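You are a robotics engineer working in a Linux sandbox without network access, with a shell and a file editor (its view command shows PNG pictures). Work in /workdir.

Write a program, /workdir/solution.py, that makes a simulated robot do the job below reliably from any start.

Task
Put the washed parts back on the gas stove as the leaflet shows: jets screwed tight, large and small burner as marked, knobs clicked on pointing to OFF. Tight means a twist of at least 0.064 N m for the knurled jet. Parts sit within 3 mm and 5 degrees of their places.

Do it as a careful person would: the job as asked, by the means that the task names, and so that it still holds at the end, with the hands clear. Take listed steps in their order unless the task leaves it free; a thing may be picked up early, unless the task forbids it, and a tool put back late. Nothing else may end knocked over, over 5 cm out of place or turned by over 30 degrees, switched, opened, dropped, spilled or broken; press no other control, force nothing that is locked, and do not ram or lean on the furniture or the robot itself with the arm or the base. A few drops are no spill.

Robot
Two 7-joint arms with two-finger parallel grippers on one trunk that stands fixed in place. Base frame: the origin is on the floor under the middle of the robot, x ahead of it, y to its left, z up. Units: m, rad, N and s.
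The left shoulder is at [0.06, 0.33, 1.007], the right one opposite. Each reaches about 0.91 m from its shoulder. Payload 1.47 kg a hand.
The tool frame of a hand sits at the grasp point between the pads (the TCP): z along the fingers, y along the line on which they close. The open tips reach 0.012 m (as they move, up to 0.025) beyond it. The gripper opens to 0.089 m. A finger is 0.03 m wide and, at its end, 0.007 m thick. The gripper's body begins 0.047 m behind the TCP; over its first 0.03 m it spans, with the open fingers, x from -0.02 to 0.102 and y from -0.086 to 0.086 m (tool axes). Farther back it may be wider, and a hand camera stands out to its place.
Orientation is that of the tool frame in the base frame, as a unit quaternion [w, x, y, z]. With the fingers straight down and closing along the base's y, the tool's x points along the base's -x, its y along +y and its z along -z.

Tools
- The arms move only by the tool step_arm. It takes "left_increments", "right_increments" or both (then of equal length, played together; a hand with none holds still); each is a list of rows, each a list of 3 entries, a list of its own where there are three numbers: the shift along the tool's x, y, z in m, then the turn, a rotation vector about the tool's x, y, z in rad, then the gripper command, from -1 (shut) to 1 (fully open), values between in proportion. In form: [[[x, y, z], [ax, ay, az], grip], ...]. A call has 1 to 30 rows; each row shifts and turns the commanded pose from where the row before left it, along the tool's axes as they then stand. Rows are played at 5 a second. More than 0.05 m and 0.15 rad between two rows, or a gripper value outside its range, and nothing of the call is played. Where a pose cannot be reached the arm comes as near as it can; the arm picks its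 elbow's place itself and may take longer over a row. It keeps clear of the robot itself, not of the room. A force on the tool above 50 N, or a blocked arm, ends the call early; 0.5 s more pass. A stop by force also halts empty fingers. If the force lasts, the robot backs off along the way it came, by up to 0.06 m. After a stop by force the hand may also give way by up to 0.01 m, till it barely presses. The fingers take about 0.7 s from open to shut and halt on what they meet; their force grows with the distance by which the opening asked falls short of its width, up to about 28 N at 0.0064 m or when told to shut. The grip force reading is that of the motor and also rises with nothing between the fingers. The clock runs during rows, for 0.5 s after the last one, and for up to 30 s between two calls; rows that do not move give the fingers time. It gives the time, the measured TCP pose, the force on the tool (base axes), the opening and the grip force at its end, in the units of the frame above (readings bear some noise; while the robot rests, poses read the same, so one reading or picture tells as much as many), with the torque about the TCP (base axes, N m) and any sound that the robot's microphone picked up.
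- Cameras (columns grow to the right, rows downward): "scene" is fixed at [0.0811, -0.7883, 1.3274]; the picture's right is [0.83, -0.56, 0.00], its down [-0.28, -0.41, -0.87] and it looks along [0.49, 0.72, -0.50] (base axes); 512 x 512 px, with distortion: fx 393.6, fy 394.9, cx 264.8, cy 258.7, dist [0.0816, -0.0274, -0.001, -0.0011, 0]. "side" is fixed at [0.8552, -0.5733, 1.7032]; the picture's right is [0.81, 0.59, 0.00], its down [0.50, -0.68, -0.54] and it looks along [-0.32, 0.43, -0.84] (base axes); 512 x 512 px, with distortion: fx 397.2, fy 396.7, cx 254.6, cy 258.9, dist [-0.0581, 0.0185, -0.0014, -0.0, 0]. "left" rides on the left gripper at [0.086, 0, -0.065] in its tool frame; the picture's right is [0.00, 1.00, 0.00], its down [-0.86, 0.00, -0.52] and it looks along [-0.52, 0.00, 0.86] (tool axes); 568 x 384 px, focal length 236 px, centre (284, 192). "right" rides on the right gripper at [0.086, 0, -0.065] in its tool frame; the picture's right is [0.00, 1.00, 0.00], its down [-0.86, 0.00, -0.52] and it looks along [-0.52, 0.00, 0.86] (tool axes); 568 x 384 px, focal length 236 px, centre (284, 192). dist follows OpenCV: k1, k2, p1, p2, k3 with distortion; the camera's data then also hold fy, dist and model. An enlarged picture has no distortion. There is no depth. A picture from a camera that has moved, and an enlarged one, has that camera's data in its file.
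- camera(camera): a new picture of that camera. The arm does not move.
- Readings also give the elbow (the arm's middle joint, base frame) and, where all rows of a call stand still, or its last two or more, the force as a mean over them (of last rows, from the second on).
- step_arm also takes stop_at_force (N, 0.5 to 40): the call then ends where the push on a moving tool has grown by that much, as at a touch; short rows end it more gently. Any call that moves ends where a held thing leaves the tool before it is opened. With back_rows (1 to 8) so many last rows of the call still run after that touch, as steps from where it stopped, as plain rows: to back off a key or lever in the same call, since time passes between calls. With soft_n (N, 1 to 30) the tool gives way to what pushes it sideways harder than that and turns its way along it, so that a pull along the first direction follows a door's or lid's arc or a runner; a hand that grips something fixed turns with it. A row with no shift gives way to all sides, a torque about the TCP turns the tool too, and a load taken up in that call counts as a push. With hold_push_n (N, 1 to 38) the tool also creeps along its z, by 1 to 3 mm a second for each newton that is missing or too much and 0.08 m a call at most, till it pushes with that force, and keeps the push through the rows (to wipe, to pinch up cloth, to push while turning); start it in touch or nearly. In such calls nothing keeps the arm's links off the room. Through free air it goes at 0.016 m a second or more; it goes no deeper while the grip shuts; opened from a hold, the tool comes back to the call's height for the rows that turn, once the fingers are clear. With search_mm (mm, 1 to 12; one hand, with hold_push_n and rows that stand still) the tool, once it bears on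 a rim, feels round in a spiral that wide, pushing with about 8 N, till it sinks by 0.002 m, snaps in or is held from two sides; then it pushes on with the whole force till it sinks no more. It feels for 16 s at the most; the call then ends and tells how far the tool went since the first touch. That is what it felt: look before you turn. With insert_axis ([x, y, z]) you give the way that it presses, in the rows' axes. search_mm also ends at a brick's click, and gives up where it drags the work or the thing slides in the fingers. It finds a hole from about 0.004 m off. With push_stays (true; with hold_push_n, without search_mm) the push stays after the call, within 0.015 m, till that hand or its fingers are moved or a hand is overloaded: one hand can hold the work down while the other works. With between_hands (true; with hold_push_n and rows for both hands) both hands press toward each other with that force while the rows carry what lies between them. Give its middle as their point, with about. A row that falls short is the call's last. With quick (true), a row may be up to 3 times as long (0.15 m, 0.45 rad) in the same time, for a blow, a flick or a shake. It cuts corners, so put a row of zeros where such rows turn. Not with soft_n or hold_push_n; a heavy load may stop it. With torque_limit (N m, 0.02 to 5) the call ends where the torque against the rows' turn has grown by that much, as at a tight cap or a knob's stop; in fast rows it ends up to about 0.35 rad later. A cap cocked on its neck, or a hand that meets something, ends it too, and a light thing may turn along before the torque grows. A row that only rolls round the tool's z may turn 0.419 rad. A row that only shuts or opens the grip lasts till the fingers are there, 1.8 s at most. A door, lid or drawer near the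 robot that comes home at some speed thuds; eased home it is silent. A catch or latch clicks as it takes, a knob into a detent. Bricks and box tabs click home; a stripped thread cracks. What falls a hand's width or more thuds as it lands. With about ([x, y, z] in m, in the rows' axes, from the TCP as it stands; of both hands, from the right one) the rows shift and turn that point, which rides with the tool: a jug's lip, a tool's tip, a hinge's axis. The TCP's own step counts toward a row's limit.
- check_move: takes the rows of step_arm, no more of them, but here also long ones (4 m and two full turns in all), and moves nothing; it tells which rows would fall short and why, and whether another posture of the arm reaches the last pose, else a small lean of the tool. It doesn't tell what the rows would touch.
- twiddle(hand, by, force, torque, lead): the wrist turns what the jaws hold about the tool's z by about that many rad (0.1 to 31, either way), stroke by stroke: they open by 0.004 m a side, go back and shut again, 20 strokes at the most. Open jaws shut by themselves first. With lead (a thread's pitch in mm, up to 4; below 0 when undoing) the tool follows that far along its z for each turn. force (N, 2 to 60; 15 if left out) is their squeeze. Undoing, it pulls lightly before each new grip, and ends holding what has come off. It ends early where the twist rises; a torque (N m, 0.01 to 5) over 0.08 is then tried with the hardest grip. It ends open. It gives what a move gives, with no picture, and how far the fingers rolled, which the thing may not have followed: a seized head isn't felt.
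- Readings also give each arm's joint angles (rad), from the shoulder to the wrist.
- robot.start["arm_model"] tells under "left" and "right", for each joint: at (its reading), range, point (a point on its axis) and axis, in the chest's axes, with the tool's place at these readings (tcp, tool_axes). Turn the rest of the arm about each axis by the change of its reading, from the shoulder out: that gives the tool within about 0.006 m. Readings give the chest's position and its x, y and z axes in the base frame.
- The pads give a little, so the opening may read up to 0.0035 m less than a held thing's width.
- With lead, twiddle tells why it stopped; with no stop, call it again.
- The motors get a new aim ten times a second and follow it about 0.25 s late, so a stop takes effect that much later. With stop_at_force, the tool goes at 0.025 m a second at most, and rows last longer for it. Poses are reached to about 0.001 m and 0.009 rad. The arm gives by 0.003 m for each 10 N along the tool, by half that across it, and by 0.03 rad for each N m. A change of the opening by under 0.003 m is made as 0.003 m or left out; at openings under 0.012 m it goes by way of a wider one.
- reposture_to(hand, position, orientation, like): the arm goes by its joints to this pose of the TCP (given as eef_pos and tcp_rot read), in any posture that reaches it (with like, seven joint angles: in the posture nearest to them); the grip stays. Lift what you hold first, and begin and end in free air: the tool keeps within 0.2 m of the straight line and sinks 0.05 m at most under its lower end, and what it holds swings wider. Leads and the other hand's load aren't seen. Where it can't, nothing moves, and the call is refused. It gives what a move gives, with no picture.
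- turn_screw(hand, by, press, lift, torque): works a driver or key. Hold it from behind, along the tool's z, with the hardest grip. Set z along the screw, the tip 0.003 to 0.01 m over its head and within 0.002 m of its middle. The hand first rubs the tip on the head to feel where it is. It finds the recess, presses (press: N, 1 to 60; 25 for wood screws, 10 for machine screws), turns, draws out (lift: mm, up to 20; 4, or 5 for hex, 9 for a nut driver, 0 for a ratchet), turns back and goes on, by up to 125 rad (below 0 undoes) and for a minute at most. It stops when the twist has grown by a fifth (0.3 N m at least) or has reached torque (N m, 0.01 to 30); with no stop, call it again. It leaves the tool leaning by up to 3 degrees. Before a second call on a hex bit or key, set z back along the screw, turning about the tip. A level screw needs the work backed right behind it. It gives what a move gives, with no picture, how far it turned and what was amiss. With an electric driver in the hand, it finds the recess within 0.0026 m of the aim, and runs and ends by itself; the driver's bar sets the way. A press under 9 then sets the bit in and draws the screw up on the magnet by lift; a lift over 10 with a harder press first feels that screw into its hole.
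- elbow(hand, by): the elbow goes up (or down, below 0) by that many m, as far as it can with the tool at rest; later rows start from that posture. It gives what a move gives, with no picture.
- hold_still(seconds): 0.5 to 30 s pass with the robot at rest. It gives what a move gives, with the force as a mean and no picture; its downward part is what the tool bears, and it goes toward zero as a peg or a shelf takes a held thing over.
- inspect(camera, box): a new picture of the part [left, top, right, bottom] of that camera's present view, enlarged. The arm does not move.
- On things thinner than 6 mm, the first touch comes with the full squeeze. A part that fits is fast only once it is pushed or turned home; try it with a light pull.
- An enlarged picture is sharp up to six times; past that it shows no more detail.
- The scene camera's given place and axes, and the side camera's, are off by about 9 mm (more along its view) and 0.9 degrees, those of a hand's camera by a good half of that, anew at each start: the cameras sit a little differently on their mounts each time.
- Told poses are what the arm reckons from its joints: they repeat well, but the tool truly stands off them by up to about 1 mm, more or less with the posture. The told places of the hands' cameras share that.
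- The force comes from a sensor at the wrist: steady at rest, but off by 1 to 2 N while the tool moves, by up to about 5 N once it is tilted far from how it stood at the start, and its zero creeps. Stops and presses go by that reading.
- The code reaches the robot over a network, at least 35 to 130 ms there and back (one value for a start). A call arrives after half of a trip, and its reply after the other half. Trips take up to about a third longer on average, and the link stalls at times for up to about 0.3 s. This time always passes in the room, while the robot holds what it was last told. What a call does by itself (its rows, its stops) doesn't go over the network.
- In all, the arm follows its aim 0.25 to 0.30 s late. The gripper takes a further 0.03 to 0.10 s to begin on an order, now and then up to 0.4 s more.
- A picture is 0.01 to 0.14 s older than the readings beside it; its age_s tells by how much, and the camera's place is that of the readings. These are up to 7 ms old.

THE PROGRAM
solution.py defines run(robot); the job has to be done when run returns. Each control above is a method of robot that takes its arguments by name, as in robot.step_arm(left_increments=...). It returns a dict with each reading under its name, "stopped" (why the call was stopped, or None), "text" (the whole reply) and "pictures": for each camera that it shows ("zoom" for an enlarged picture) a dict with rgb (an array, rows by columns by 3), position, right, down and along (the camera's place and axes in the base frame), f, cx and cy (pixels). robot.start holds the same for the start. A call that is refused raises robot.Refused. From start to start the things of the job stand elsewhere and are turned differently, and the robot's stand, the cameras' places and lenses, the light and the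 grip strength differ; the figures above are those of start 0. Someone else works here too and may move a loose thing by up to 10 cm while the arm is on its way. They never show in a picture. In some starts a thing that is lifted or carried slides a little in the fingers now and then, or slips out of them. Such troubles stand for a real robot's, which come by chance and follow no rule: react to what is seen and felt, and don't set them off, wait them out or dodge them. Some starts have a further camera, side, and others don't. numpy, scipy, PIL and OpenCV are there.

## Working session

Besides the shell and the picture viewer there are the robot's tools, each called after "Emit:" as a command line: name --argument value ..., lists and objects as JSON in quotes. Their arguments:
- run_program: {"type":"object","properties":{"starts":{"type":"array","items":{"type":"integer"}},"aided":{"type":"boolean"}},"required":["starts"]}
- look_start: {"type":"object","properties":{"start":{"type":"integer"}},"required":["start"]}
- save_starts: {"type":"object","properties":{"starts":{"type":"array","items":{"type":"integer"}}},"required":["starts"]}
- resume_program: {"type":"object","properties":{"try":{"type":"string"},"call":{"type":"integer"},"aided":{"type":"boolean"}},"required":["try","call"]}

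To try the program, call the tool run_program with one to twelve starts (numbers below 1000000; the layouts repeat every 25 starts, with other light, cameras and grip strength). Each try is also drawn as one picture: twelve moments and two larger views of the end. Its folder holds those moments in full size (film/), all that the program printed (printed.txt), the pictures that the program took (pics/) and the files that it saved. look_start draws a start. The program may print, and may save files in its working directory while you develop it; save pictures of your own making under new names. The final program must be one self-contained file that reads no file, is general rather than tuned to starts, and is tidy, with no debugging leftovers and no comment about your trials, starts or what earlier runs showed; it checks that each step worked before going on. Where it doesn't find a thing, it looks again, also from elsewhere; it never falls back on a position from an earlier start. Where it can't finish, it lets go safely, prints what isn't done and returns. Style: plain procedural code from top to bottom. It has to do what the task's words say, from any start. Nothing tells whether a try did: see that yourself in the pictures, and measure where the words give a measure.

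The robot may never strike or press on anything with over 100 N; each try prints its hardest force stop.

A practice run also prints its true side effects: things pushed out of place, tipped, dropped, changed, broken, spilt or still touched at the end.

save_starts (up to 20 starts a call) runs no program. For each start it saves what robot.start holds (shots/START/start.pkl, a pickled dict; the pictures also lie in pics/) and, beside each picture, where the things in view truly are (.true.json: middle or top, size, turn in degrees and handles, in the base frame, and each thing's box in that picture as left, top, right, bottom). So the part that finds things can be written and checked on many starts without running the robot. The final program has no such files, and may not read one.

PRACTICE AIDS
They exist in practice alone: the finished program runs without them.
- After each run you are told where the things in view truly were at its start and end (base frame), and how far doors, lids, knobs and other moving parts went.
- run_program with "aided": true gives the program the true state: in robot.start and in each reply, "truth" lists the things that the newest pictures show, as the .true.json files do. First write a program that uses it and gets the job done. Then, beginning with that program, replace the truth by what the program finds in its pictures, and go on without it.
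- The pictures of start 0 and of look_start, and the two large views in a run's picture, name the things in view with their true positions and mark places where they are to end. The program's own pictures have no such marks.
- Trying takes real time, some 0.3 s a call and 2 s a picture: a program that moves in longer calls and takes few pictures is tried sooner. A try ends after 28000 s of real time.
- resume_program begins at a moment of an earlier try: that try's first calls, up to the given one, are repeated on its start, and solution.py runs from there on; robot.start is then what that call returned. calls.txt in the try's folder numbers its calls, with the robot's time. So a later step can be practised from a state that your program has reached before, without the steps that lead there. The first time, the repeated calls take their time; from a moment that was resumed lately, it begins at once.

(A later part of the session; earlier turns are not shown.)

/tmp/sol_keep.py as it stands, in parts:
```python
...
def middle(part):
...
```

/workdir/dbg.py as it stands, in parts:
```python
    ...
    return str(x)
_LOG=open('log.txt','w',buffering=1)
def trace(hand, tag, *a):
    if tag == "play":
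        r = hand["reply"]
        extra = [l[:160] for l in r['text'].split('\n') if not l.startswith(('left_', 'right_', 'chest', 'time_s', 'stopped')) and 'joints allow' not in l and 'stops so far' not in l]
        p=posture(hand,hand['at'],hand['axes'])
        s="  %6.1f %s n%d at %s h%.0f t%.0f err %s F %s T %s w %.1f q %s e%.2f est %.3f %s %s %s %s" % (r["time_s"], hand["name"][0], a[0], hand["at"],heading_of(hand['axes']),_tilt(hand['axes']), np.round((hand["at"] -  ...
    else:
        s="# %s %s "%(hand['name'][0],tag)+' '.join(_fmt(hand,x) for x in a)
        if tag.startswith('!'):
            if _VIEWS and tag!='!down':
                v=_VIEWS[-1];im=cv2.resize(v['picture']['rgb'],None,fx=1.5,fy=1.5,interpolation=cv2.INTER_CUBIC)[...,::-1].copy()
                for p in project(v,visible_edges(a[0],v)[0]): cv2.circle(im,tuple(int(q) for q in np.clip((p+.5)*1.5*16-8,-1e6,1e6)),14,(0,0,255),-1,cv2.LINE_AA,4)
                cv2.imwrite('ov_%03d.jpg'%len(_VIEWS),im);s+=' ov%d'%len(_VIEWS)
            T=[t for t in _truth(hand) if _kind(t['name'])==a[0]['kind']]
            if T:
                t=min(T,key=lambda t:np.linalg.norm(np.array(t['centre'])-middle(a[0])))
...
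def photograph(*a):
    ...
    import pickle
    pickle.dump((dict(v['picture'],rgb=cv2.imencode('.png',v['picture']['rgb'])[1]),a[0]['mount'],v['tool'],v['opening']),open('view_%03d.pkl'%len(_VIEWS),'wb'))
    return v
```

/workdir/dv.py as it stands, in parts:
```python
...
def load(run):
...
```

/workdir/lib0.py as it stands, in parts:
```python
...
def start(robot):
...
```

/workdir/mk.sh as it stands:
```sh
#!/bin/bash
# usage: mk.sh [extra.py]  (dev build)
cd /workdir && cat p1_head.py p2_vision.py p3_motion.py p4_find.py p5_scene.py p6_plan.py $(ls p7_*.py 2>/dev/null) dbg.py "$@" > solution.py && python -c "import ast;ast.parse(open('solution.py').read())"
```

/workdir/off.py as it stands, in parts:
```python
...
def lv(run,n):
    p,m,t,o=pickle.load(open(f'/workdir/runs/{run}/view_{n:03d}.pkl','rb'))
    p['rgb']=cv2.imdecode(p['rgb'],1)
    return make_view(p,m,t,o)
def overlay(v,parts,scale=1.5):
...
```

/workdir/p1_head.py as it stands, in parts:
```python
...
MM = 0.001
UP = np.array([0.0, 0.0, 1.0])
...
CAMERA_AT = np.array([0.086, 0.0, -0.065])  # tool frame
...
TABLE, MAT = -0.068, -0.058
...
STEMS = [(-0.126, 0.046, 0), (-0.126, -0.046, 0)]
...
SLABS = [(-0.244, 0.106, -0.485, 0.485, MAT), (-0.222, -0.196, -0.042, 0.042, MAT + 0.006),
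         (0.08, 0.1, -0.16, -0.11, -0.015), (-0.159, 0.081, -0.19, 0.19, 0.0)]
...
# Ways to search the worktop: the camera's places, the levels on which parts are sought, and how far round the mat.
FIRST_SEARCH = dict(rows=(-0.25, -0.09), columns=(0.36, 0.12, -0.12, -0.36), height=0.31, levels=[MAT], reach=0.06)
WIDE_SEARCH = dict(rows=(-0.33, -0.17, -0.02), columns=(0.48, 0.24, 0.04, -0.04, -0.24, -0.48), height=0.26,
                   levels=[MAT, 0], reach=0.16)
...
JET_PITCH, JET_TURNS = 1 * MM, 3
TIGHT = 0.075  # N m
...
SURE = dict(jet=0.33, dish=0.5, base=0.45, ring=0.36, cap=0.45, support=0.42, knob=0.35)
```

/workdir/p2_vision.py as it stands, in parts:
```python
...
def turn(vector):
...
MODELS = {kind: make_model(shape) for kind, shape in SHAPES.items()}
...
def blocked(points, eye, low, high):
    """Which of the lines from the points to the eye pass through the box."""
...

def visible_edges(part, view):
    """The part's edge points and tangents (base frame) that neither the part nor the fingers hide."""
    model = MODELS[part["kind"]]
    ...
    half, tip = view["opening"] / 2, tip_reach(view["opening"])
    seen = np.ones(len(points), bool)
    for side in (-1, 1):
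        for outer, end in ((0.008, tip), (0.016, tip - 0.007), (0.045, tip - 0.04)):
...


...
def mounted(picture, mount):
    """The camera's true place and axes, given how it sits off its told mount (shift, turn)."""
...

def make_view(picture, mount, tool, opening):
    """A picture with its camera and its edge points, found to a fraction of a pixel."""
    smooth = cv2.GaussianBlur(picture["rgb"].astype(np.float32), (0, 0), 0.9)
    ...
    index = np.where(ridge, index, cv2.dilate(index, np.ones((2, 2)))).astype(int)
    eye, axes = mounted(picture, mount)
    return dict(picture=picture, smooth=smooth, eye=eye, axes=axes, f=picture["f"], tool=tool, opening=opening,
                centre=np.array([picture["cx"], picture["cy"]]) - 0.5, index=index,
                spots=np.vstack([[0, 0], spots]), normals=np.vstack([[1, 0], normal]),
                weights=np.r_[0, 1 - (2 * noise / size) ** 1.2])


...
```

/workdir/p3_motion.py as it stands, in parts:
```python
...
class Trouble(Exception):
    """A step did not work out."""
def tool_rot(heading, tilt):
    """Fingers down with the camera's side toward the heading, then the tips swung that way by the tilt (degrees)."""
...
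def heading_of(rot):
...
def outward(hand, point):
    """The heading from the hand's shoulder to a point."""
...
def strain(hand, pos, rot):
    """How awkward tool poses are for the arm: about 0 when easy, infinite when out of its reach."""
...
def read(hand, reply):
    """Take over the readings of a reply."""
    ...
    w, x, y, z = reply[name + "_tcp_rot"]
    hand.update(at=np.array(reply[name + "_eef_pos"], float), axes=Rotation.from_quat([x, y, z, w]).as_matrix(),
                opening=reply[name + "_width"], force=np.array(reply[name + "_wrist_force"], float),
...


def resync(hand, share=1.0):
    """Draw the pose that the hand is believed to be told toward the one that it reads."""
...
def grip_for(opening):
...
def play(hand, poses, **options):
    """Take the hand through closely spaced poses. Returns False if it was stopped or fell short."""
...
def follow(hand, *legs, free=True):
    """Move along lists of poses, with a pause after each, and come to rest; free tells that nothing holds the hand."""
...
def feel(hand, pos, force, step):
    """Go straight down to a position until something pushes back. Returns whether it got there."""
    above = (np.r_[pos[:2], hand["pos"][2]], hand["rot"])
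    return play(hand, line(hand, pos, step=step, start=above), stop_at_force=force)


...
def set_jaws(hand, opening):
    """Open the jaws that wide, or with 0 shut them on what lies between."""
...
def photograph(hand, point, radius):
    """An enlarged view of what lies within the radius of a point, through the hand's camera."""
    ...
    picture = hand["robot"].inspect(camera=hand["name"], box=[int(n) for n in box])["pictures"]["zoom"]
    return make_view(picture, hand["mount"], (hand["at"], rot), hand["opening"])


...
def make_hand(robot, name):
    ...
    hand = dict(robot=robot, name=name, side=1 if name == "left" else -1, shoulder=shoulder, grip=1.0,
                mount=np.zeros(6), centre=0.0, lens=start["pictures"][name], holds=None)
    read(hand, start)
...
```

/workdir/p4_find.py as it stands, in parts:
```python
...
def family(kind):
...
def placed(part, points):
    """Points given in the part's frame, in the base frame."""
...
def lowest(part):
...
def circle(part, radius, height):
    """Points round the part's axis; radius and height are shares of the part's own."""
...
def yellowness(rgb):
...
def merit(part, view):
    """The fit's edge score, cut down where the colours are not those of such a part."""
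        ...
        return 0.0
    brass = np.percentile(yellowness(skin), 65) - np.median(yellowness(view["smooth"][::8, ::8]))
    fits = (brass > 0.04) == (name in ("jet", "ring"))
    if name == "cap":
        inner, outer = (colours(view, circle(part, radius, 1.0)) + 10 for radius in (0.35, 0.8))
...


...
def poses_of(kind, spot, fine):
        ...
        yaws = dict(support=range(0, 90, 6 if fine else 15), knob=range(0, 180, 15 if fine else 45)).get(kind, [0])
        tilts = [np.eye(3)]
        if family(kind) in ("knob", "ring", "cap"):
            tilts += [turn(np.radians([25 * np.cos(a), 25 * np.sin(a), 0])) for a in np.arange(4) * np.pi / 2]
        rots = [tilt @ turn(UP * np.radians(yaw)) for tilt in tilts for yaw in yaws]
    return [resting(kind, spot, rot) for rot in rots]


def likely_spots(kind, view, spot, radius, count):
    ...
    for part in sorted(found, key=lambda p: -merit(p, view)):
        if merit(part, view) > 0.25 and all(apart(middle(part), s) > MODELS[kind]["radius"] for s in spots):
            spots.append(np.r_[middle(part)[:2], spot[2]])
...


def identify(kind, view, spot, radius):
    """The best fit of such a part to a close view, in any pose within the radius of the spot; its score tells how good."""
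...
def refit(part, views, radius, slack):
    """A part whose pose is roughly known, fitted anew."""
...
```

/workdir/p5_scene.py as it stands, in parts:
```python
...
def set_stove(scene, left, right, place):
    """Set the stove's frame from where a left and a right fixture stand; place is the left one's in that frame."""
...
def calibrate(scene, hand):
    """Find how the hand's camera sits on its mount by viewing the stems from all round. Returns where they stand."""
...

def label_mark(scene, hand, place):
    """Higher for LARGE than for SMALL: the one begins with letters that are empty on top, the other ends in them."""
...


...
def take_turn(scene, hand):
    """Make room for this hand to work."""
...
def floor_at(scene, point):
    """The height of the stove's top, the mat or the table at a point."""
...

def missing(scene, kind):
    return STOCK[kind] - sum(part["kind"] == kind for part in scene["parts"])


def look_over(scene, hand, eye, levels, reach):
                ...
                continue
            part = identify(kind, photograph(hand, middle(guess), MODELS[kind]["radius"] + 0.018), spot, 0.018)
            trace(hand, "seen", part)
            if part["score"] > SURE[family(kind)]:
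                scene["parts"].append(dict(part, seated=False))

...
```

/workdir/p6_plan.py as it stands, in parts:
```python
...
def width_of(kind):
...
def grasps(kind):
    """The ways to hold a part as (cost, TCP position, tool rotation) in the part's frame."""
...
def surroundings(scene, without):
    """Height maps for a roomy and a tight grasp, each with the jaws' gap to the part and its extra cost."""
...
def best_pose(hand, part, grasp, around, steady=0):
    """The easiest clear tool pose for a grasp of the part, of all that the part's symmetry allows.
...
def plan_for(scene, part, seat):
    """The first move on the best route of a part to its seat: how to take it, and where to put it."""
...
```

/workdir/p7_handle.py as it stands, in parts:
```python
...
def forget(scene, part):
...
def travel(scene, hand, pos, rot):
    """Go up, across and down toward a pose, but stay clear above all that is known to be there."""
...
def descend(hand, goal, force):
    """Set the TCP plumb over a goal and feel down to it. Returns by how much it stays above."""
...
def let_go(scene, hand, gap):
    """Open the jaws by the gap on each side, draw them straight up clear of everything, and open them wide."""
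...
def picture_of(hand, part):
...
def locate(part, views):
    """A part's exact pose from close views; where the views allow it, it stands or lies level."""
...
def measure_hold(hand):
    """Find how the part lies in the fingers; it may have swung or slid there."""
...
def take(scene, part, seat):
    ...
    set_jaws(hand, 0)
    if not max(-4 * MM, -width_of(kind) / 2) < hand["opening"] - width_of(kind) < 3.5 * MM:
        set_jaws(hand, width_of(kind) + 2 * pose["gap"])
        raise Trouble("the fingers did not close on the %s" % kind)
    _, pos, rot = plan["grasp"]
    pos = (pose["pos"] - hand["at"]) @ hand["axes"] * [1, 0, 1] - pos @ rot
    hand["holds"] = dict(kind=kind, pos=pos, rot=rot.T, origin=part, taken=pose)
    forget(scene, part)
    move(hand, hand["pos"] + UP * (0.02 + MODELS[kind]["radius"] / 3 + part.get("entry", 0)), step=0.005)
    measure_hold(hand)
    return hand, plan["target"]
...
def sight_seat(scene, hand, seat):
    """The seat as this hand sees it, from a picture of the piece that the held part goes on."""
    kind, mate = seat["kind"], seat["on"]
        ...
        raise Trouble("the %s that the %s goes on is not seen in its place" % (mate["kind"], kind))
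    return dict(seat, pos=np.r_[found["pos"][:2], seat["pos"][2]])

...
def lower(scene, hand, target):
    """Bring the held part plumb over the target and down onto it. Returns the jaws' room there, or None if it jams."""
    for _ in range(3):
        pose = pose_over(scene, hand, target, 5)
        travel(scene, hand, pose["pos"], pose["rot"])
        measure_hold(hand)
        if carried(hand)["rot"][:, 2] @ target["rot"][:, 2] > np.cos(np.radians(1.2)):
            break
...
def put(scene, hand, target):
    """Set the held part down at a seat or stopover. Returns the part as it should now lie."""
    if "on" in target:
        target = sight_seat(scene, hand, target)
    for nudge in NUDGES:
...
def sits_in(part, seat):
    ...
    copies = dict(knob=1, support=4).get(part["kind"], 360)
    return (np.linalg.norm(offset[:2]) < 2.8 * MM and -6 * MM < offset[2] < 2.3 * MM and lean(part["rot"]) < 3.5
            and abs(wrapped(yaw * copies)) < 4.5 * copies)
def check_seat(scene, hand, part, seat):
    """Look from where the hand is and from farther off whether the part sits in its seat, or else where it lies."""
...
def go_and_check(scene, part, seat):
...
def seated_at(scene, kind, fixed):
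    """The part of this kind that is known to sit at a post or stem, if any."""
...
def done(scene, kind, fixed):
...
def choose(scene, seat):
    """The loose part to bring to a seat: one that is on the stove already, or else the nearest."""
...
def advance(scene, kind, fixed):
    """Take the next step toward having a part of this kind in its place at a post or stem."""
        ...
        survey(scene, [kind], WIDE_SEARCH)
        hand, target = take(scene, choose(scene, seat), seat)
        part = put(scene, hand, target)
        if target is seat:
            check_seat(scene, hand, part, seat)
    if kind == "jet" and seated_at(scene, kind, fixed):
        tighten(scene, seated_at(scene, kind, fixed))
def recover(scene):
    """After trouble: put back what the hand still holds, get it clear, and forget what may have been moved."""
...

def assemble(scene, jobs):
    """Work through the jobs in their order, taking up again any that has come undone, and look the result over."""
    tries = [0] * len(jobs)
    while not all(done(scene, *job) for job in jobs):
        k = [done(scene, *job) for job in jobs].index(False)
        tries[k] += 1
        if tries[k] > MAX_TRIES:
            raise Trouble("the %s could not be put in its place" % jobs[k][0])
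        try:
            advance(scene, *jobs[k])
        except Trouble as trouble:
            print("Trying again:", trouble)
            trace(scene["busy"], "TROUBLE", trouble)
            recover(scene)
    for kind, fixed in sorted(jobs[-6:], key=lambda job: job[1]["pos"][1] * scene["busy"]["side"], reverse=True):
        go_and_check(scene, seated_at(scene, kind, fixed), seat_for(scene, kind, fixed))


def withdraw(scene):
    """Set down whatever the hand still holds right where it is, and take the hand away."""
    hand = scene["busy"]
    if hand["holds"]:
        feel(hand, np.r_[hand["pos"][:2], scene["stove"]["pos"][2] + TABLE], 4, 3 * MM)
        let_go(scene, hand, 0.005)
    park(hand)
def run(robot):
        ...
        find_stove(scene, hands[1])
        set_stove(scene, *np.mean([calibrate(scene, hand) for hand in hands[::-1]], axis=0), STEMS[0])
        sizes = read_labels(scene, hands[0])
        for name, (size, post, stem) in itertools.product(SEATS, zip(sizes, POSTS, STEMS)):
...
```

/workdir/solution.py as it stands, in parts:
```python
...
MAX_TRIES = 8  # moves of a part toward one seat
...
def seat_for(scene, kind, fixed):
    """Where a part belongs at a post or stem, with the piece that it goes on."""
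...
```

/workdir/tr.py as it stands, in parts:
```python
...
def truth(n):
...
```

```bash
cd /workdir && python - <<'E'
def sub(f,a,b,n=1):
    s=open(f).read()
    assert s.count(a)>=1,(f,a)
    assert n==0 or s.count(a)==n,(f,a,s.count(a))
    open(f,'w').write(s.replace(a,b))
# --- stove occlusion
sub('p2_vision.py','''def visible_edges(part, view):
    """The part's edge points and tangents (base frame) that neither the part nor the fingers hide."""''','''def behind_stove(stove, points, eye):
    """Which of the points the stove's body hides from the eye."""
    x0, x1, y0, y1, top = SLABS[-1]
    points, eye = (points - stove["pos"]) @ stove["rot"], (eye - stove["pos"]) @ stove["rot"]
    return blocked(points, eye, np.array([x0, y0, MAT]), np.array([x1, y1, top - 4 * MM]))


def visible_edges(part, view):
    """The part's edge points and tangents (base frame) that neither the part, the stove nor the fingers hide."""''')
sub('p2_vision.py','''    seen = np.ones(len(points), bool)
    for side''','''    seen = ~behind_stove(view["stove"], points, view["eye"]) if view["stove"] else np.ones(len(points), bool)
    for side''')
sub('p2_vision.py','''def make_view(picture, mount, tool, opening):
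    """A picture with its camera and its edge points, found to a fraction of a pixel."""''','''def make_view(picture, hand):
    """A picture by the hand's camera with its edge points, found to a fraction of a pixel."""''')
sub('p2_vision.py','''    eye, axes = mounted(picture, mount)
    return dict(picture=picture, smooth=smooth, eye=eye, axes=axes, f=picture["f"], tool=tool, opening=opening,
                centre=np.array([picture["cx"], picture["cy"]]) - 0.5, index=index,
                spots''','''    eye, axes = mounted(picture, hand["mount"])
    return dict(picture=picture, smooth=smooth, eye=eye + hand["bias"], axes=axes, f=picture["f"],
                centre=np.array([picture["cx"], picture["cy"]]) - 0.5, index=index,
                tool=(hand["at"], hand["axes"]), opening=hand["opening"], stove=hand["stove"],
                spots''')
sub('p3_motion.py','''    return make_view(picture, hand["mount"], (hand["at"], rot), hand["opening"])''','''    return make_view(picture, hand)''')
sub('p3_motion.py','''    hand.update(at=np.array(reply[name + "_eef_pos"], float), axes=Rotation''','''    hand.update(at=reply[name + "_eef_pos"] + hand["bias"], axes=Rotation''')
sub('p3_motion.py','''                mount=np.zeros(6), centre=0.0, lens=start["pictures"][name], holds=None)''','''                mount=np.zeros(6), bias=np.zeros(3), centre=0.0, lens=start["pictures"][name], stove=None, holds=None)''')
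sub('p5_scene.py','''def label_mark(''','''def align(scene):
    """Calibrate both hands, and bring what they tell into one frame in which the stove is then set."""
    hands = scene["hands"][::-1]
    seen = [calibrate(scene, hand) for hand in hands]
    set_stove(scene, *np.mean(seen, axis=0), STEMS[0])
    for hand, stems in zip(hands, seen):
        bias = (np.mean(seen, axis=0) - stems).mean(axis=0)
        hand.update(bias=bias, at=hand["at"] + bias, pos=hand["pos"] + bias, stove=scene["stove"])


def label_mark(''')
sub('p7_handle.py','''        set_stove(scene, *np.mean([calibrate(scene, hand) for hand in hands[::-1]], axis=0), STEMS[0])
''','''        align(scene)
''')
# --- colour
sub('p4_find.py','''    brass = np.percentile(yellowness(skin), 65) - np.median(yellowness(view["smooth"][::8, ::8]))
    fits = (brass > 0.04) == (name in ("jet", "ring"))
''','''    brass = np.percentile(yellowness(skin), 65) - np.percentile(yellowness(view["smooth"][::8, ::8]), [25, 50])
    fits = brass[0] > 0.04 if name in ("jet", "ring") else brass[1] < 0.05
''')
# --- tilted guesses
sub('p4_find.py','''        tilts = [np.eye(3)]
        if family(kind) in ("knob", "ring", "cap"):
            tilts += [turn(np.radians([25 * np.cos(a), 25 * np.sin(a), 0])) for a in np.arange(4) * np.pi / 2]
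''','''        slopes = [5] if MODELS[kind]["radius"] > 0.05 else [13, 25] if fine else [20]
        tilts = [np.eye(3)] + [turn(np.radians(slope) * axis) for slope in slopes
                               for axis in np.array([(1, 0, 0), (0, 1, 0), (-1, 0, 0), (0, -1, 0)])]
''')
sub('p4_find.py','merit(part, view) > 0.25 and','merit(part, view) > 0.21 and')
sub('dbg.py',"a[0]['mount'],v['tool'],v['opening'])","a[0]['mount'],v['tool'],v['opening'],a[0]['bias'],a[0]['stove'])")
sub('off.py','''    p,m,t,o=pickle.load(open(f'/workdir/runs/{run}/view_{n:03d}.pkl','rb'))
    p['rgb']=cv2.imdecode(p['rgb'],1)
    return make_view(p,m,t,o)''','''    p,m,t,o,*x=pickle.load(open(f'/workdir/runs/{run}/view_{n:03d}.pkl','rb'))
    p['rgb']=cv2.imdecode(p['rgb'],1)
    x=x or [np.zeros(3),None]
    return make_view(p,dict(mount=m,at=t[0],axes=t[1],opening=o,bias=x[0],stove=x[1]))''')
E
grep -n "view" runs/019_start1/log.txt | head -2; grep -E "seen" runs/019_start1/log.txt | head -40 | cut -c1-100; python - <<'E'
import sys; sys.path.insert(0,'/workdir')
import tr,numpy as np
K={'knurled jet':'jet'}
for n in range(12):
    T=tr.truth(n);c=[t for t in T if 'stove' in t['name']][0]['centre']
    P=np.array([[t['centre'][0]-c[0]-0.03,t['centre'][1]-c[1]] for t in T if any(k in t['name'] for k in('jet','dish','base','ring','cap','support','knob')) and 'holder' not in t['name']])
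    print(n,np.round(c,3),len(P),'x',np.round([P[:,0].min(),P[:,0].max()],3),'y',np.round([P[:,1].min(),P[:,1].max()],3))
E
```

```text
# l seen support[[0.5856 0.219  0.7473] l3.7 y86 s0.30]
# l seen dish[[0.583  0.2222 0.7514] l0.1 y-0 s0.80]
# l seen large base[[0.6516 0.357  0.7471] l9.3 y0 s0.07]
# l seen large ring[[0.6587 0.3631 0.7511] l0.2 y-0 s0.58]
# l seen small cap[[0.5292 0.3562 0.7503] l3.6 y-0 s0.68]
# l seen large base[[0.7641 0.3819 0.7503] l4.0 y-0 s0.18]
# l seen small base[[0.7667 0.3842 0.7519] l0.5 y-0 s0.67]
# l seen knob[[0.5158 0.0696 0.7501] l3.3 y-7 s0.66]
# l seen knob[[ 0.4967 -0.1514  0.7475] l24.3 y-11 s0.51]
# l seen jet[[0.5624 0.0263 0.7537] l8.3 y0 s0.47]
# l seen jet[[ 0.493  -0.0757  0.743 ] l0.8 y-0 s0.37]
# r seen support[[ 0.5879 -0.3593  0.7468] l2.1 y4 s0.24]
# r seen dish[[ 0.586  -0.3557  0.7475] l0.4 y0 s0.67]
# r seen support[[ 0.7658 -0.3592  0.7474] l0.5 y45 s0.64]
# r seen large cap[[ 0.7433 -0.2962  0.7611] l33.1 y3 s0.16]
# r seen large base[[ 0.7961 -0.496   0.748 ] l0.2 y-0 s0.77]
# r seen small ring[[ 0.722  -0.4992  0.7487] l0.1 y-0 s0.65]
# r seen large cap[[ 0.6076 -0.4863  0.7475] l4.1 y-0 s0.82]
# r seen support[[ 0.5863 -0.3543  0.747 ] l1.4 y82 s0.34]
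# r seen dish[[ 0.5843 -0.3557  0.749 ] l0.6 y0 s0.81]
# r seen large cap[[ 0.6074 -0.4843  0.7479] l0.2 y0 s0.71]
# r seen jet[[ 0.7183 -0.4923  0.7561] l91.9 y-99 s0.07]
# r seen jet[[ 0.7159 -0.5129  0.7551] l80.9 y-98 s0.06]
# r seen support[[ 0.7646 -0.3601  0.7491] l0.4 y45 s0.65]
# r seen large base[[ 0.7962 -0.4947  0.7481] l0.2 y-0 s0.77]
# r seen small ring[[ 0.722  -0.498   0.7488] l0.0 y2 s0.61]
# r seen small cap[[ 0.7367 -0.3045  0.7667] l12.5 y-1 s0.15]
# r seen small cap[[ 0.8427 -0.2419  0.7499] l9.5 y-0 s0.16]
# r seen knob[[ 0.8308 -0.3766  0.755 ] l29.0 y-106 s0.14]
# r seen knob[[ 0.7036 -0.3196  0.7465] l2.7 y62 s0.14]
# r seen small base[[ 0.4953 -0.1479  0.7518] l6.9 y-0 s0.21]
# r seen knob[[ 0.4961 -0.1483  0.7441] l23.6 y-11 s0.54]
# r seen knob[[ 0.5843 -0.2242  0.7555] l25.2 y-89 s0.19]
# r seen jet[[0.5594 0.0301 0.7483] l1.0 y0 s0.55]
# r seen jet[[ 0.4921 -0.0747  0.7422] l0.8 y-0 s0.44]
# l seen support[[0.5845 0.2262 0.7486] l2.9 y31 s0.22]
# l seen dish[[0.5825 0.222  0.7504] l0.3 y-0 s0.64]
# l seen small base[[0.5128 0.0681 0.7545] l1.3 y-0 s0.31]
# l seen small cap[[0.5098 0.0669 0.7423] l28.2 y-4 s0.08]
# l seen knob[[0.5153 0.07   0.7495] l1.5 y-6 s0.67]
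0 [ 0.669 -0.01   0.787] 14 x [-0.255  0.055] y [-0.443  0.43 ]
1 [ 0.718 -0.068  0.787] 14 x [-0.256  0.141] y [-0.433  0.452]
2 [ 0.719 -0.11   0.787] 14 x [-0.254  0.046] y [-0.447  0.446]
3 [ 0.719 -0.11   0.787] 14 x [-0.254  0.1  ] y [-0.433  0.444]
4 [ 0.669 -0.06   0.787] 14 x [-0.258  0.098] y [-0.451  0.454]
5 [ 0.718 -0.102  0.787] 14 x [-0.251  0.093] y [-0.456  0.437]
6 [ 0.627 -0.066  0.787] 14 x [-0.251  0.073] y [-0.434  0.45 ]
7 [ 0.719 -0.06   0.787] 14 x [-0.257  0.095] y [-0.432  0.437]
8 [ 0.719 -0.06   0.787] 14 x [-0.262  0.087] y [-0.44   0.454]
9 [ 0.619 -0.01   0.787] 14 x [-0.239  0.095] y [-0.454  0.454]
10 [ 0.716 -0.116  0.787] 14 x [-0.242  0.048] y [-0.438  0.45 ]
11 [ 0.616 -0.047  0.787] 14 x [-0.276  0.091] y [-0.453  0.44 ]
```

```bash
cd /workdir && cat > sub.py <<'E'
def sub(f,a,b,n=1):
    s=open(f).read()
    assert s.count(a)>=1,(f,a)
    assert n==0 or s.count(a)==n,(f,a,s.count(a))
    open(f,'w').write(s.replace(a,b))
def func(f,name,new):
    import re
    s=open(f).read()
    m=re.search(r'^def %s\(.*?(?=^\S|\Z)'%name,s.replace('\ndef %s('%name,'\ndef %s('%name),re.S|re.M)
    i=m.start();j=re.compile(r'\n\n\n(?=\S)|\n*\Z').search(s,i).start()
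    open(f,'w').write(s[:i]+new.strip('\n')+s[j:])
E
python - <<'E'
from sub import *
sub('p1_head.py','FIRST_SEARCH = dict(rows=(-0.25, -0.09), columns','FIRST_SEARCH = dict(rows=(-0.25, -0.1, 0.03), columns')
sub('p1_head.py','WIDE_SEARCH = dict(rows=(-0.33, -0.17, -0.02),','WIDE_SEARCH = dict(rows=(-0.33, -0.2, -0.07, 0.06),')
sub('p5_scene.py','''def missing(''','''def grounded(scene, part, view):
    """The part, slid up along the line of sight if it seems to lie deeper than the worktop."""
    floor = min(floor_at(scene, point) for point in circle(part, 1.0, 0.5))
    sight = view["eye"] - middle(part)
    return dict(part, pos=part["pos"] + sight / sight[2] * max(floor - lowest(part), 0))


def missing(''')
sub('p5_scene.py','''            part = identify(kind, photograph(hand, middle(guess), MODELS[kind]["radius"] + 0.018), spot, 0.018)
''','''            close = photograph(hand, middle(guess), MODELS[kind]["radius"] + 0.018)
            part = identify(kind, close, spot, 0.018)
''')
sub('p5_scene.py','scene["parts"].append(dict(part, seated=False))','scene["parts"].append(dict(grounded(scene, part, close), seated=False))')
sub('p3_motion.py','"""Go straight down to a position until something pushes back. Returns whether it got there."""\n    above = (','"""Go straight up or down to a position until something pushes back. Returns whether it got there."""\n    plumb = (')
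sub('p3_motion.py','start=above)','start=plumb)')
func('p7_handle.py','visit','''
def hidden(scene, part, eye):
    """Whether the stove hides much of a part from the eye."""
    return behind_stove(scene["stove"], placed(part, MODELS[part["kind"]]["points"]), eye).mean() > 0.25


def visit(scene, hand, part, rot):
    """Picture a part from where it lies ahead of the open fingers; from straight above if the stove would hide it."""
    sight = np.array([-0.26, 0.0, 0.97]) * (0.14 + MODELS[part["kind"]]["radius"])
    if hidden(scene, part, middle(part) - rot @ sight):
        rot = tool_rot(heading_of(rot), 15)
    travel(scene, hand, middle(part) - rot @ (CAMERA_AT + sight), rot)
    return picture_of(hand, part)
''')
func('p7_handle.py','take','''
def approach(scene, part, seat):
    """Bring a hand over a part and find its exact pose. Returns the plan for taking it."""
    kind = part["kind"]
    plan = plan_for(scene, part, seat)
    take_turn(scene, plan["hand"])
    views = [visit(scene, plan["hand"], part, plan["rot"])]
    found = identify(kind, views[0], np.r_[middle(part)[:2], lowest(part)], 0.015)
    trace(plan["hand"], "!look", found)
    if found["score"] > SURE[family(kind)]:
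        part.update(grounded(scene, locate(found, views), views[0]))
        plan = plan_for(scene, part, seat)
        hand = plan["hand"]
        if hand is not scene["busy"]:
            take_turn(scene, hand)
            views = [visit(scene, hand, part, plan["rot"])]
        travel(scene, hand, plan["pos"], plan["rot"])
        if hidden(scene, part, hand["at"] + hand["axes"] @ CAMERA_AT):
            views.append(visit(scene, hand, part, tool_rot(heading_of(plan["rot"]), 40)))
        else:
            views.append(picture_of(hand, part))
        found = refit(part, views[1:], 0.005, [2 * MM] * 3 + [0.05] * 3)
        trace(hand, "!near", found)
        if found["score"] > 0.8 * SURE[family(kind)]:
            part.update(grounded(scene, locate(found, views), views[0]))
            trace(hand, "!hover", part)
            return plan
    forget(scene, part)
    raise Trouble("the %s is not where it was" % kind)


def take(scene, part, plan):
    """Pick a part up as planned, and find how it lies in the fingers."""
    kind, hand = part["kind"], plan["hand"]
    pose = best_pose(hand, part, plan["grasp"], surroundings(scene, [part]), steady=5)
    if pose["cost"] == np.inf:
        raise Trouble("there is no room to take the %s" % kind)
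    hand["grip"] = grip_for(width_of(kind) + 2 * pose["gap"])
    travel(scene, hand, pose["pos"], pose["rot"])
    if descend(hand, pose["pos"], 4) > 1.5 * MM:
        raise Trouble("the fingers met something on their way to the %s" % kind)
    set_jaws(hand, 0)
    closed = max(-4 * MM, -width_of(kind) / 2) < hand["opening"] - width_of(kind) < 3.5 * MM
    _, pos, rot = plan["grasp"]
    pos = (pose["pos"] - hand["at"]) @ hand["axes"] * [1, 0, 1] - pos @ rot
    lift = max(0.02 + MODELS[kind]["radius"] / 3 + part.get("entry", 0), scene["stove"]["pos"][2] - lowest(part))
    if closed:
        hand["holds"] = dict(kind=kind, pos=pos, rot=rot.T, origin=part, taken=pose)
        forget(scene, part)
    if not closed:
        set_jaws(hand, width_of(kind) + 2 * pose["gap"])
        raise Trouble("the fingers did not close on the %s" % kind)
    if not feel(hand, hand["pos"] + UP * lift, 8, 5 * MM) and hand["reply"]["stopped"]:
        raise Trouble("the %s did not come up with the hand" % kind)
    follow(hand, [(hand["pos"], hand["rot"])])
    measure_hold(hand)
''')
sub('p7_handle.py','''    closed = max(-4 * MM, -width_of(kind) / 2) < hand["opening"] - width_of(kind) < 3.5 * MM
    _, pos, rot = plan["grasp"]
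    pos = (pose["pos"] - hand["at"]) @ hand["axes"] * [1, 0, 1] - pos @ rot
    lift = max(0.02 + MODELS[kind]["radius"] / 3 + part.get("entry", 0), scene["stove"]["pos"][2] - lowest(part))
    if closed:
        hand["holds"] = dict(kind=kind, pos=pos, rot=rot.T, origin=part, taken=pose)
        forget(scene, part)
    if not closed:
        set_jaws(hand, width_of(kind) + 2 * pose["gap"])
        raise Trouble("the fingers did not close on the %s" % kind)
''','''    if not max(-4 * MM, -width_of(kind) / 2) < hand["opening"] - width_of(kind) < 3.5 * MM:
        set_jaws(hand, width_of(kind) + 2 * pose["gap"])
        raise Trouble("the fingers did not close on the %s" % kind)
    _, pos, rot = plan["grasp"]
    pos = (pose["pos"] - hand["at"]) @ hand["axes"] * [1, 0, 1] - pos @ rot
    hand["holds"] = dict(kind=kind, pos=pos, rot=rot.T, origin=part, taken=pose)
    forget(scene, part)
    lift = max(0.02 + MODELS[kind]["radius"] / 3 + part.get("entry", 0), scene["stove"]["pos"][2] - lowest(part))
''')
sub('p7_handle.py','''    """The seat as this hand sees it, from a picture of the piece that the held part goes on."""''','''    """Correct the seat by a picture of the piece that the held part goes on."""''')
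sub('p7_handle.py','''    return dict(seat, pos=np.r_[found["pos"][:2], seat["pos"][2]])''','''    mate["pos"] = found["pos"]
    seat["pos"] = np.r_[found["pos"][:2], seat["pos"][2]]''')
sub('p7_handle.py','target = sight_seat(scene, hand, target)','sight_seat(scene, hand, target)')
sub('p7_handle.py','np.linalg.norm(offset[:2]) < 2.8 * MM','np.linalg.norm(offset[:2]) < 4 * MM')
func('p7_handle.py','tighten','''
def stroke(hand, jet, grasp, half):
    """Tool positions and rotations that turn a jet in from `half` degrees before to as many past the arm's heading."""
    spins = np.linspace(half, -half, int(half / 4) + 1)
    rots = turn(np.outer(np.radians(outward(hand, jet["pos"]) + spins), UP))
    sink = np.outer(spins - half, UP) * JET_PITCH / 360
    return jet["pos"] + rots @ (grasp[1] - grasp[2][:, 1] * hand["centre"]) + sink, rots @ grasp[2]


def tighten(scene, jet):
    """Screw a jet home, stroke by stroke, until it keeps stalling the turn and the fingers slip round it."""
    def cost(way):
        hand, grasp, half = way
        return grasp[0] + 60 / half + strain(hand, *stroke(hand, jet, grasp, half)).max() + 2 * (hand is not scene["busy"])

    upright = [grasp for grasp in grasps("jet") if grasp[2][2, 2] < -0.8]
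    hand, grasp, half = min(itertools.product(scene["hands"], upright, (60, 45, 30)), key=cost)
    if hand is not scene["busy"]:
        take_turn(scene, hand)
        views = [visit(scene, hand, jet, tool_rot(outward(hand, jet["pos"]), 10))]
        jet.update(refit(jet, views, 0.004, [2 * MM] * 2 + [0] * 4))
    poss, rots = stroke(hand, jet, grasp, half)
    poses = list(zip(poss, rots))
    trace(hand, "strokes", half, grasp[0], grasp[1], np.degrees(np.arcsin(grasp[2][0, 2])), strain(hand, poss, rots).max(), hand["centre"])
    wide = width_of("jet") + 0.012
    hand["grip"] = grip_for(wide)
    travel(scene, hand, *poses[0])
    if descend(hand, poss[0], 4) > 1.5 * MM:
        raise Trouble("the fingers met something on their way to the jet")
    stalls = []
    while not jet.get("tight") and len(stalls) * 2 * half < 360 * (JET_TURNS + 2.5):
        resync(hand)
        if np.linalg.norm(hand["at"] - poss[0]) > 0.7 * MM:
            follow(hand, poses[:1], free=False)
        set_jaws(hand, 0)
        if hand["opening"] < width_of("jet") - 4 * MM:
            break
        stalls.append(not play(hand, poses[1:], torque_limit=TIGHT))
        reached = np.argmax((rots * hand["axes"]).sum(axis=(1, 2)))
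        trace(hand, "twist", stalls[-1], reached, hand["force"], hand["torque"])
        if stalls[-1]:
            follow(hand, poses[reached:], free=False)
        set_jaws(hand, wide)
        follow(hand, poses[-2::-1], free=False)
        jet["tight"] = (len(stalls) - 1) * 2 * half > 360 * JET_TURNS and sum(stalls[-3:]) > 1 and stalls[-1]
    trace(hand, "tight", jet.get("tight"), np.int32(stalls).tolist())
    let_go(scene, hand, 0)
    if not jet.get("tight"):
        forget(scene, jet)
        raise Trouble("the jet does not get tight")
''')
sub('p7_handle.py','''        hand, target = take(scene, choose(scene, seat), seat)
        part = put(scene, hand, target)
        if target is seat:
            check_seat(scene, hand, part, seat)
''','''        part = choose(scene, seat)
        plan = approach(scene, part, seat)
        take(scene, part, plan)
        part = put(scene, plan["hand"], plan["target"])
        if plan["target"] is seat:
            check_seat(scene, plan["hand"], part, seat)
''')
sub('dbg.py','''    if tag == "play":''','''    if tag=="TROUBLE":
        _TROUBLES.append(1)
        if len(_TROUBLES)>=_CAP: globals()['MAX_TRIES']=0
    if tag == "play":''')
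sub('dbg.py','_LOG=open','_TROUBLES=[];_CAP=4\n_LOG=open')
E
./mk.sh && sed -n '/^def advance/,/^def recover/p' p7_handle.py
```

```text
def advance(scene, kind, fixed):
    """Take the next step toward having a part of this kind in its place at a post or stem."""
    seat = seat_for(scene, kind, fixed)
    if missing(scene, kind):
        survey(scene, STOCK, FIRST_SEARCH)
    if missing(scene, kind) and not any(overlapping(seat, part) for part in scene["parts"] if part["kind"] == kind):
        scene["parts"].append(dict(kind=kind, pos=seat["pos"], rot=seat["rot"], seated=False))
        go_and_check(scene, scene["parts"][-1], seat)
    if not seated_at(scene, kind, fixed):
        survey(scene, [kind], WIDE_SEARCH)
        part = choose(scene, seat)
        plan = approach(scene, part, seat)
        take(scene, part, plan)
        part = put(scene, plan["hand"], plan["target"])
        if plan["target"] is seat:
            check_seat(scene, plan["hand"], part, seat)
    if kind == "jet" and seated_at(scene, kind, fixed):
        tighten(scene, seated_at(scene, kind, fixed))


def recover(scene):
```

```bash
cd /workdir && python - <<'E'
from sub import *
sub('p7_handle.py','''and hand["reply"]["stopped"]:
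        raise Trouble("the %s did not come up''','''and hand["reply"]["stopped"]:
        let_go(scene, hand, pose["gap"])
        raise Trouble("the %s did not come up''')
func('p7_handle.py','assemble','''
def assemble(scene, jobs):
    """Work through the jobs in their order, taking up again any that has come undone."""
    tries = [0] * len(jobs)
    while not all(done(scene, *job) for job in jobs):
        k = [done(scene, *job) for job in jobs].index(False)
        tries[k] += 1
        if tries[k] > MAX_TRIES:
            raise Trouble("the %s could not be put in its place" % jobs[k][0])
        try:
            advance(scene, *jobs[k])
        except Trouble as trouble:
            print("Trying again:", trouble)
            trace(scene["busy"], "TROUBLE", trouble)
            recover(scene)


def review(scene, jobs):
    """Look once more at the parts that show on the finished stove. Returns whether all is done."""
    showing = [job for job in jobs if family(job[0]) in ("cap", "support", "knob")]
    for kind, fixed in sorted(showing, key=lambda job: -job[1]["pos"][1] * scene["busy"]["side"]):
        go_and_check(scene, seated_at(scene, kind, fixed), seat_for(scene, kind, fixed))
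    return all(done(scene, *job) for job in jobs)
''')
sub('p7_handle.py','''        assemble(scene, jobs)
''','''        for _ in range(3):
            assemble(scene, jobs)
            if review(scene, jobs):
                break
''')
E
./mk.sh && (python -m pyflakes solution.py 2>&1 | head); time python ptest.py 1 2>&1 | tail -20
```

```text
python3.13: No module named pyflakes
--- 1 [ 0.748 -0.068  0.808]
jet        l cost 3.0 gap 8 t  10 | pick h  -1 t 10 [ 0.47 10.36 30.49 39.91] | place h -30 t 10  0.4s
jet        r cost 4.0 gap 8 t  20 | pick h -11 t 20 [  0.37 -46.28  18.91 -78.04] | place h  15 t 20  1.0s
dish       l cost 2.0 gap 8 t   0 | pick h   0 t  0 [ 0.45  0.   38.36  4.59] | place h  45 t  0  0.1s
dish       r cost 1.6 gap 8 t   0 | pick h -15 t  0 [ 0.44  0.   37.46 -4.74] | place h -30 t  0  0.1s
large base r cost 1.6 gap 8 t  20 | pick h -15 t 20 [ 0.59 -1.38 34.44 -3.25] | place h  30 t 20  0.2s
small base l cost 2.6 gap 8 t  40 | pick h  65 t 40 [  0.57  52.87  49.47 104.05] | place h -15 t 40  0.2s
large ring l cost 3.6 gap 8 t  17 | pick h -43 t 17 [  0.48 -25.73  30.3  -68.67] | place h -30 t 17  0.1s
small ring r cost 2.6 gap 8 t   0 | pick h -25 t  0 [  0.6    0.    57.77 -10.64] | place h  15 t  0  0.0s
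large cap  r cost 2.5 gap 8 t  24 | pick h -73 t 24 [  0.45 -42.86  31.73 -94.96] | place h  30 t 24  0.1s
small cap  r cost 3.5 gap 8 t  30 | pick h  54 t 30 [ 0.64 -1.66 32.73 -2.92] | place h  45 t 30  0.1s
support    l cost 3.1 gap 8 t  50 | pick h -48 t 47 [  0.62 -56.06  47.67 -84.63] | place h  45 t 50  0.1s
support    r cost 1.6 gap 8 t  10 | pick h -45 t 10 [  0.57  -9.57  49.88 -52.71] | place h  45 t 10  0.1s
knob       l cost 2.0 gap 8 t   0 | pick h  -6 t  0 [ 0.45  0.   39.75 23.69] | place h   0 t  0  0.0s
knob       l cost 4.6 gap 8 t   0 | pick h  -8 t 24 [ 0.5  36.77 32.78 71.56] | place h   0 t  0 STOP [-0.11  0.12  0.  ] l0 0.1s
knob       r cost 2.2 gap 8 t   0 | pick h   0 t  0 [  0.62   0.    70.52 -33.46] | place h   0 t  0  0.0s
real	0m3.138s
user	0m3.120s
sys	0m0.120s
```

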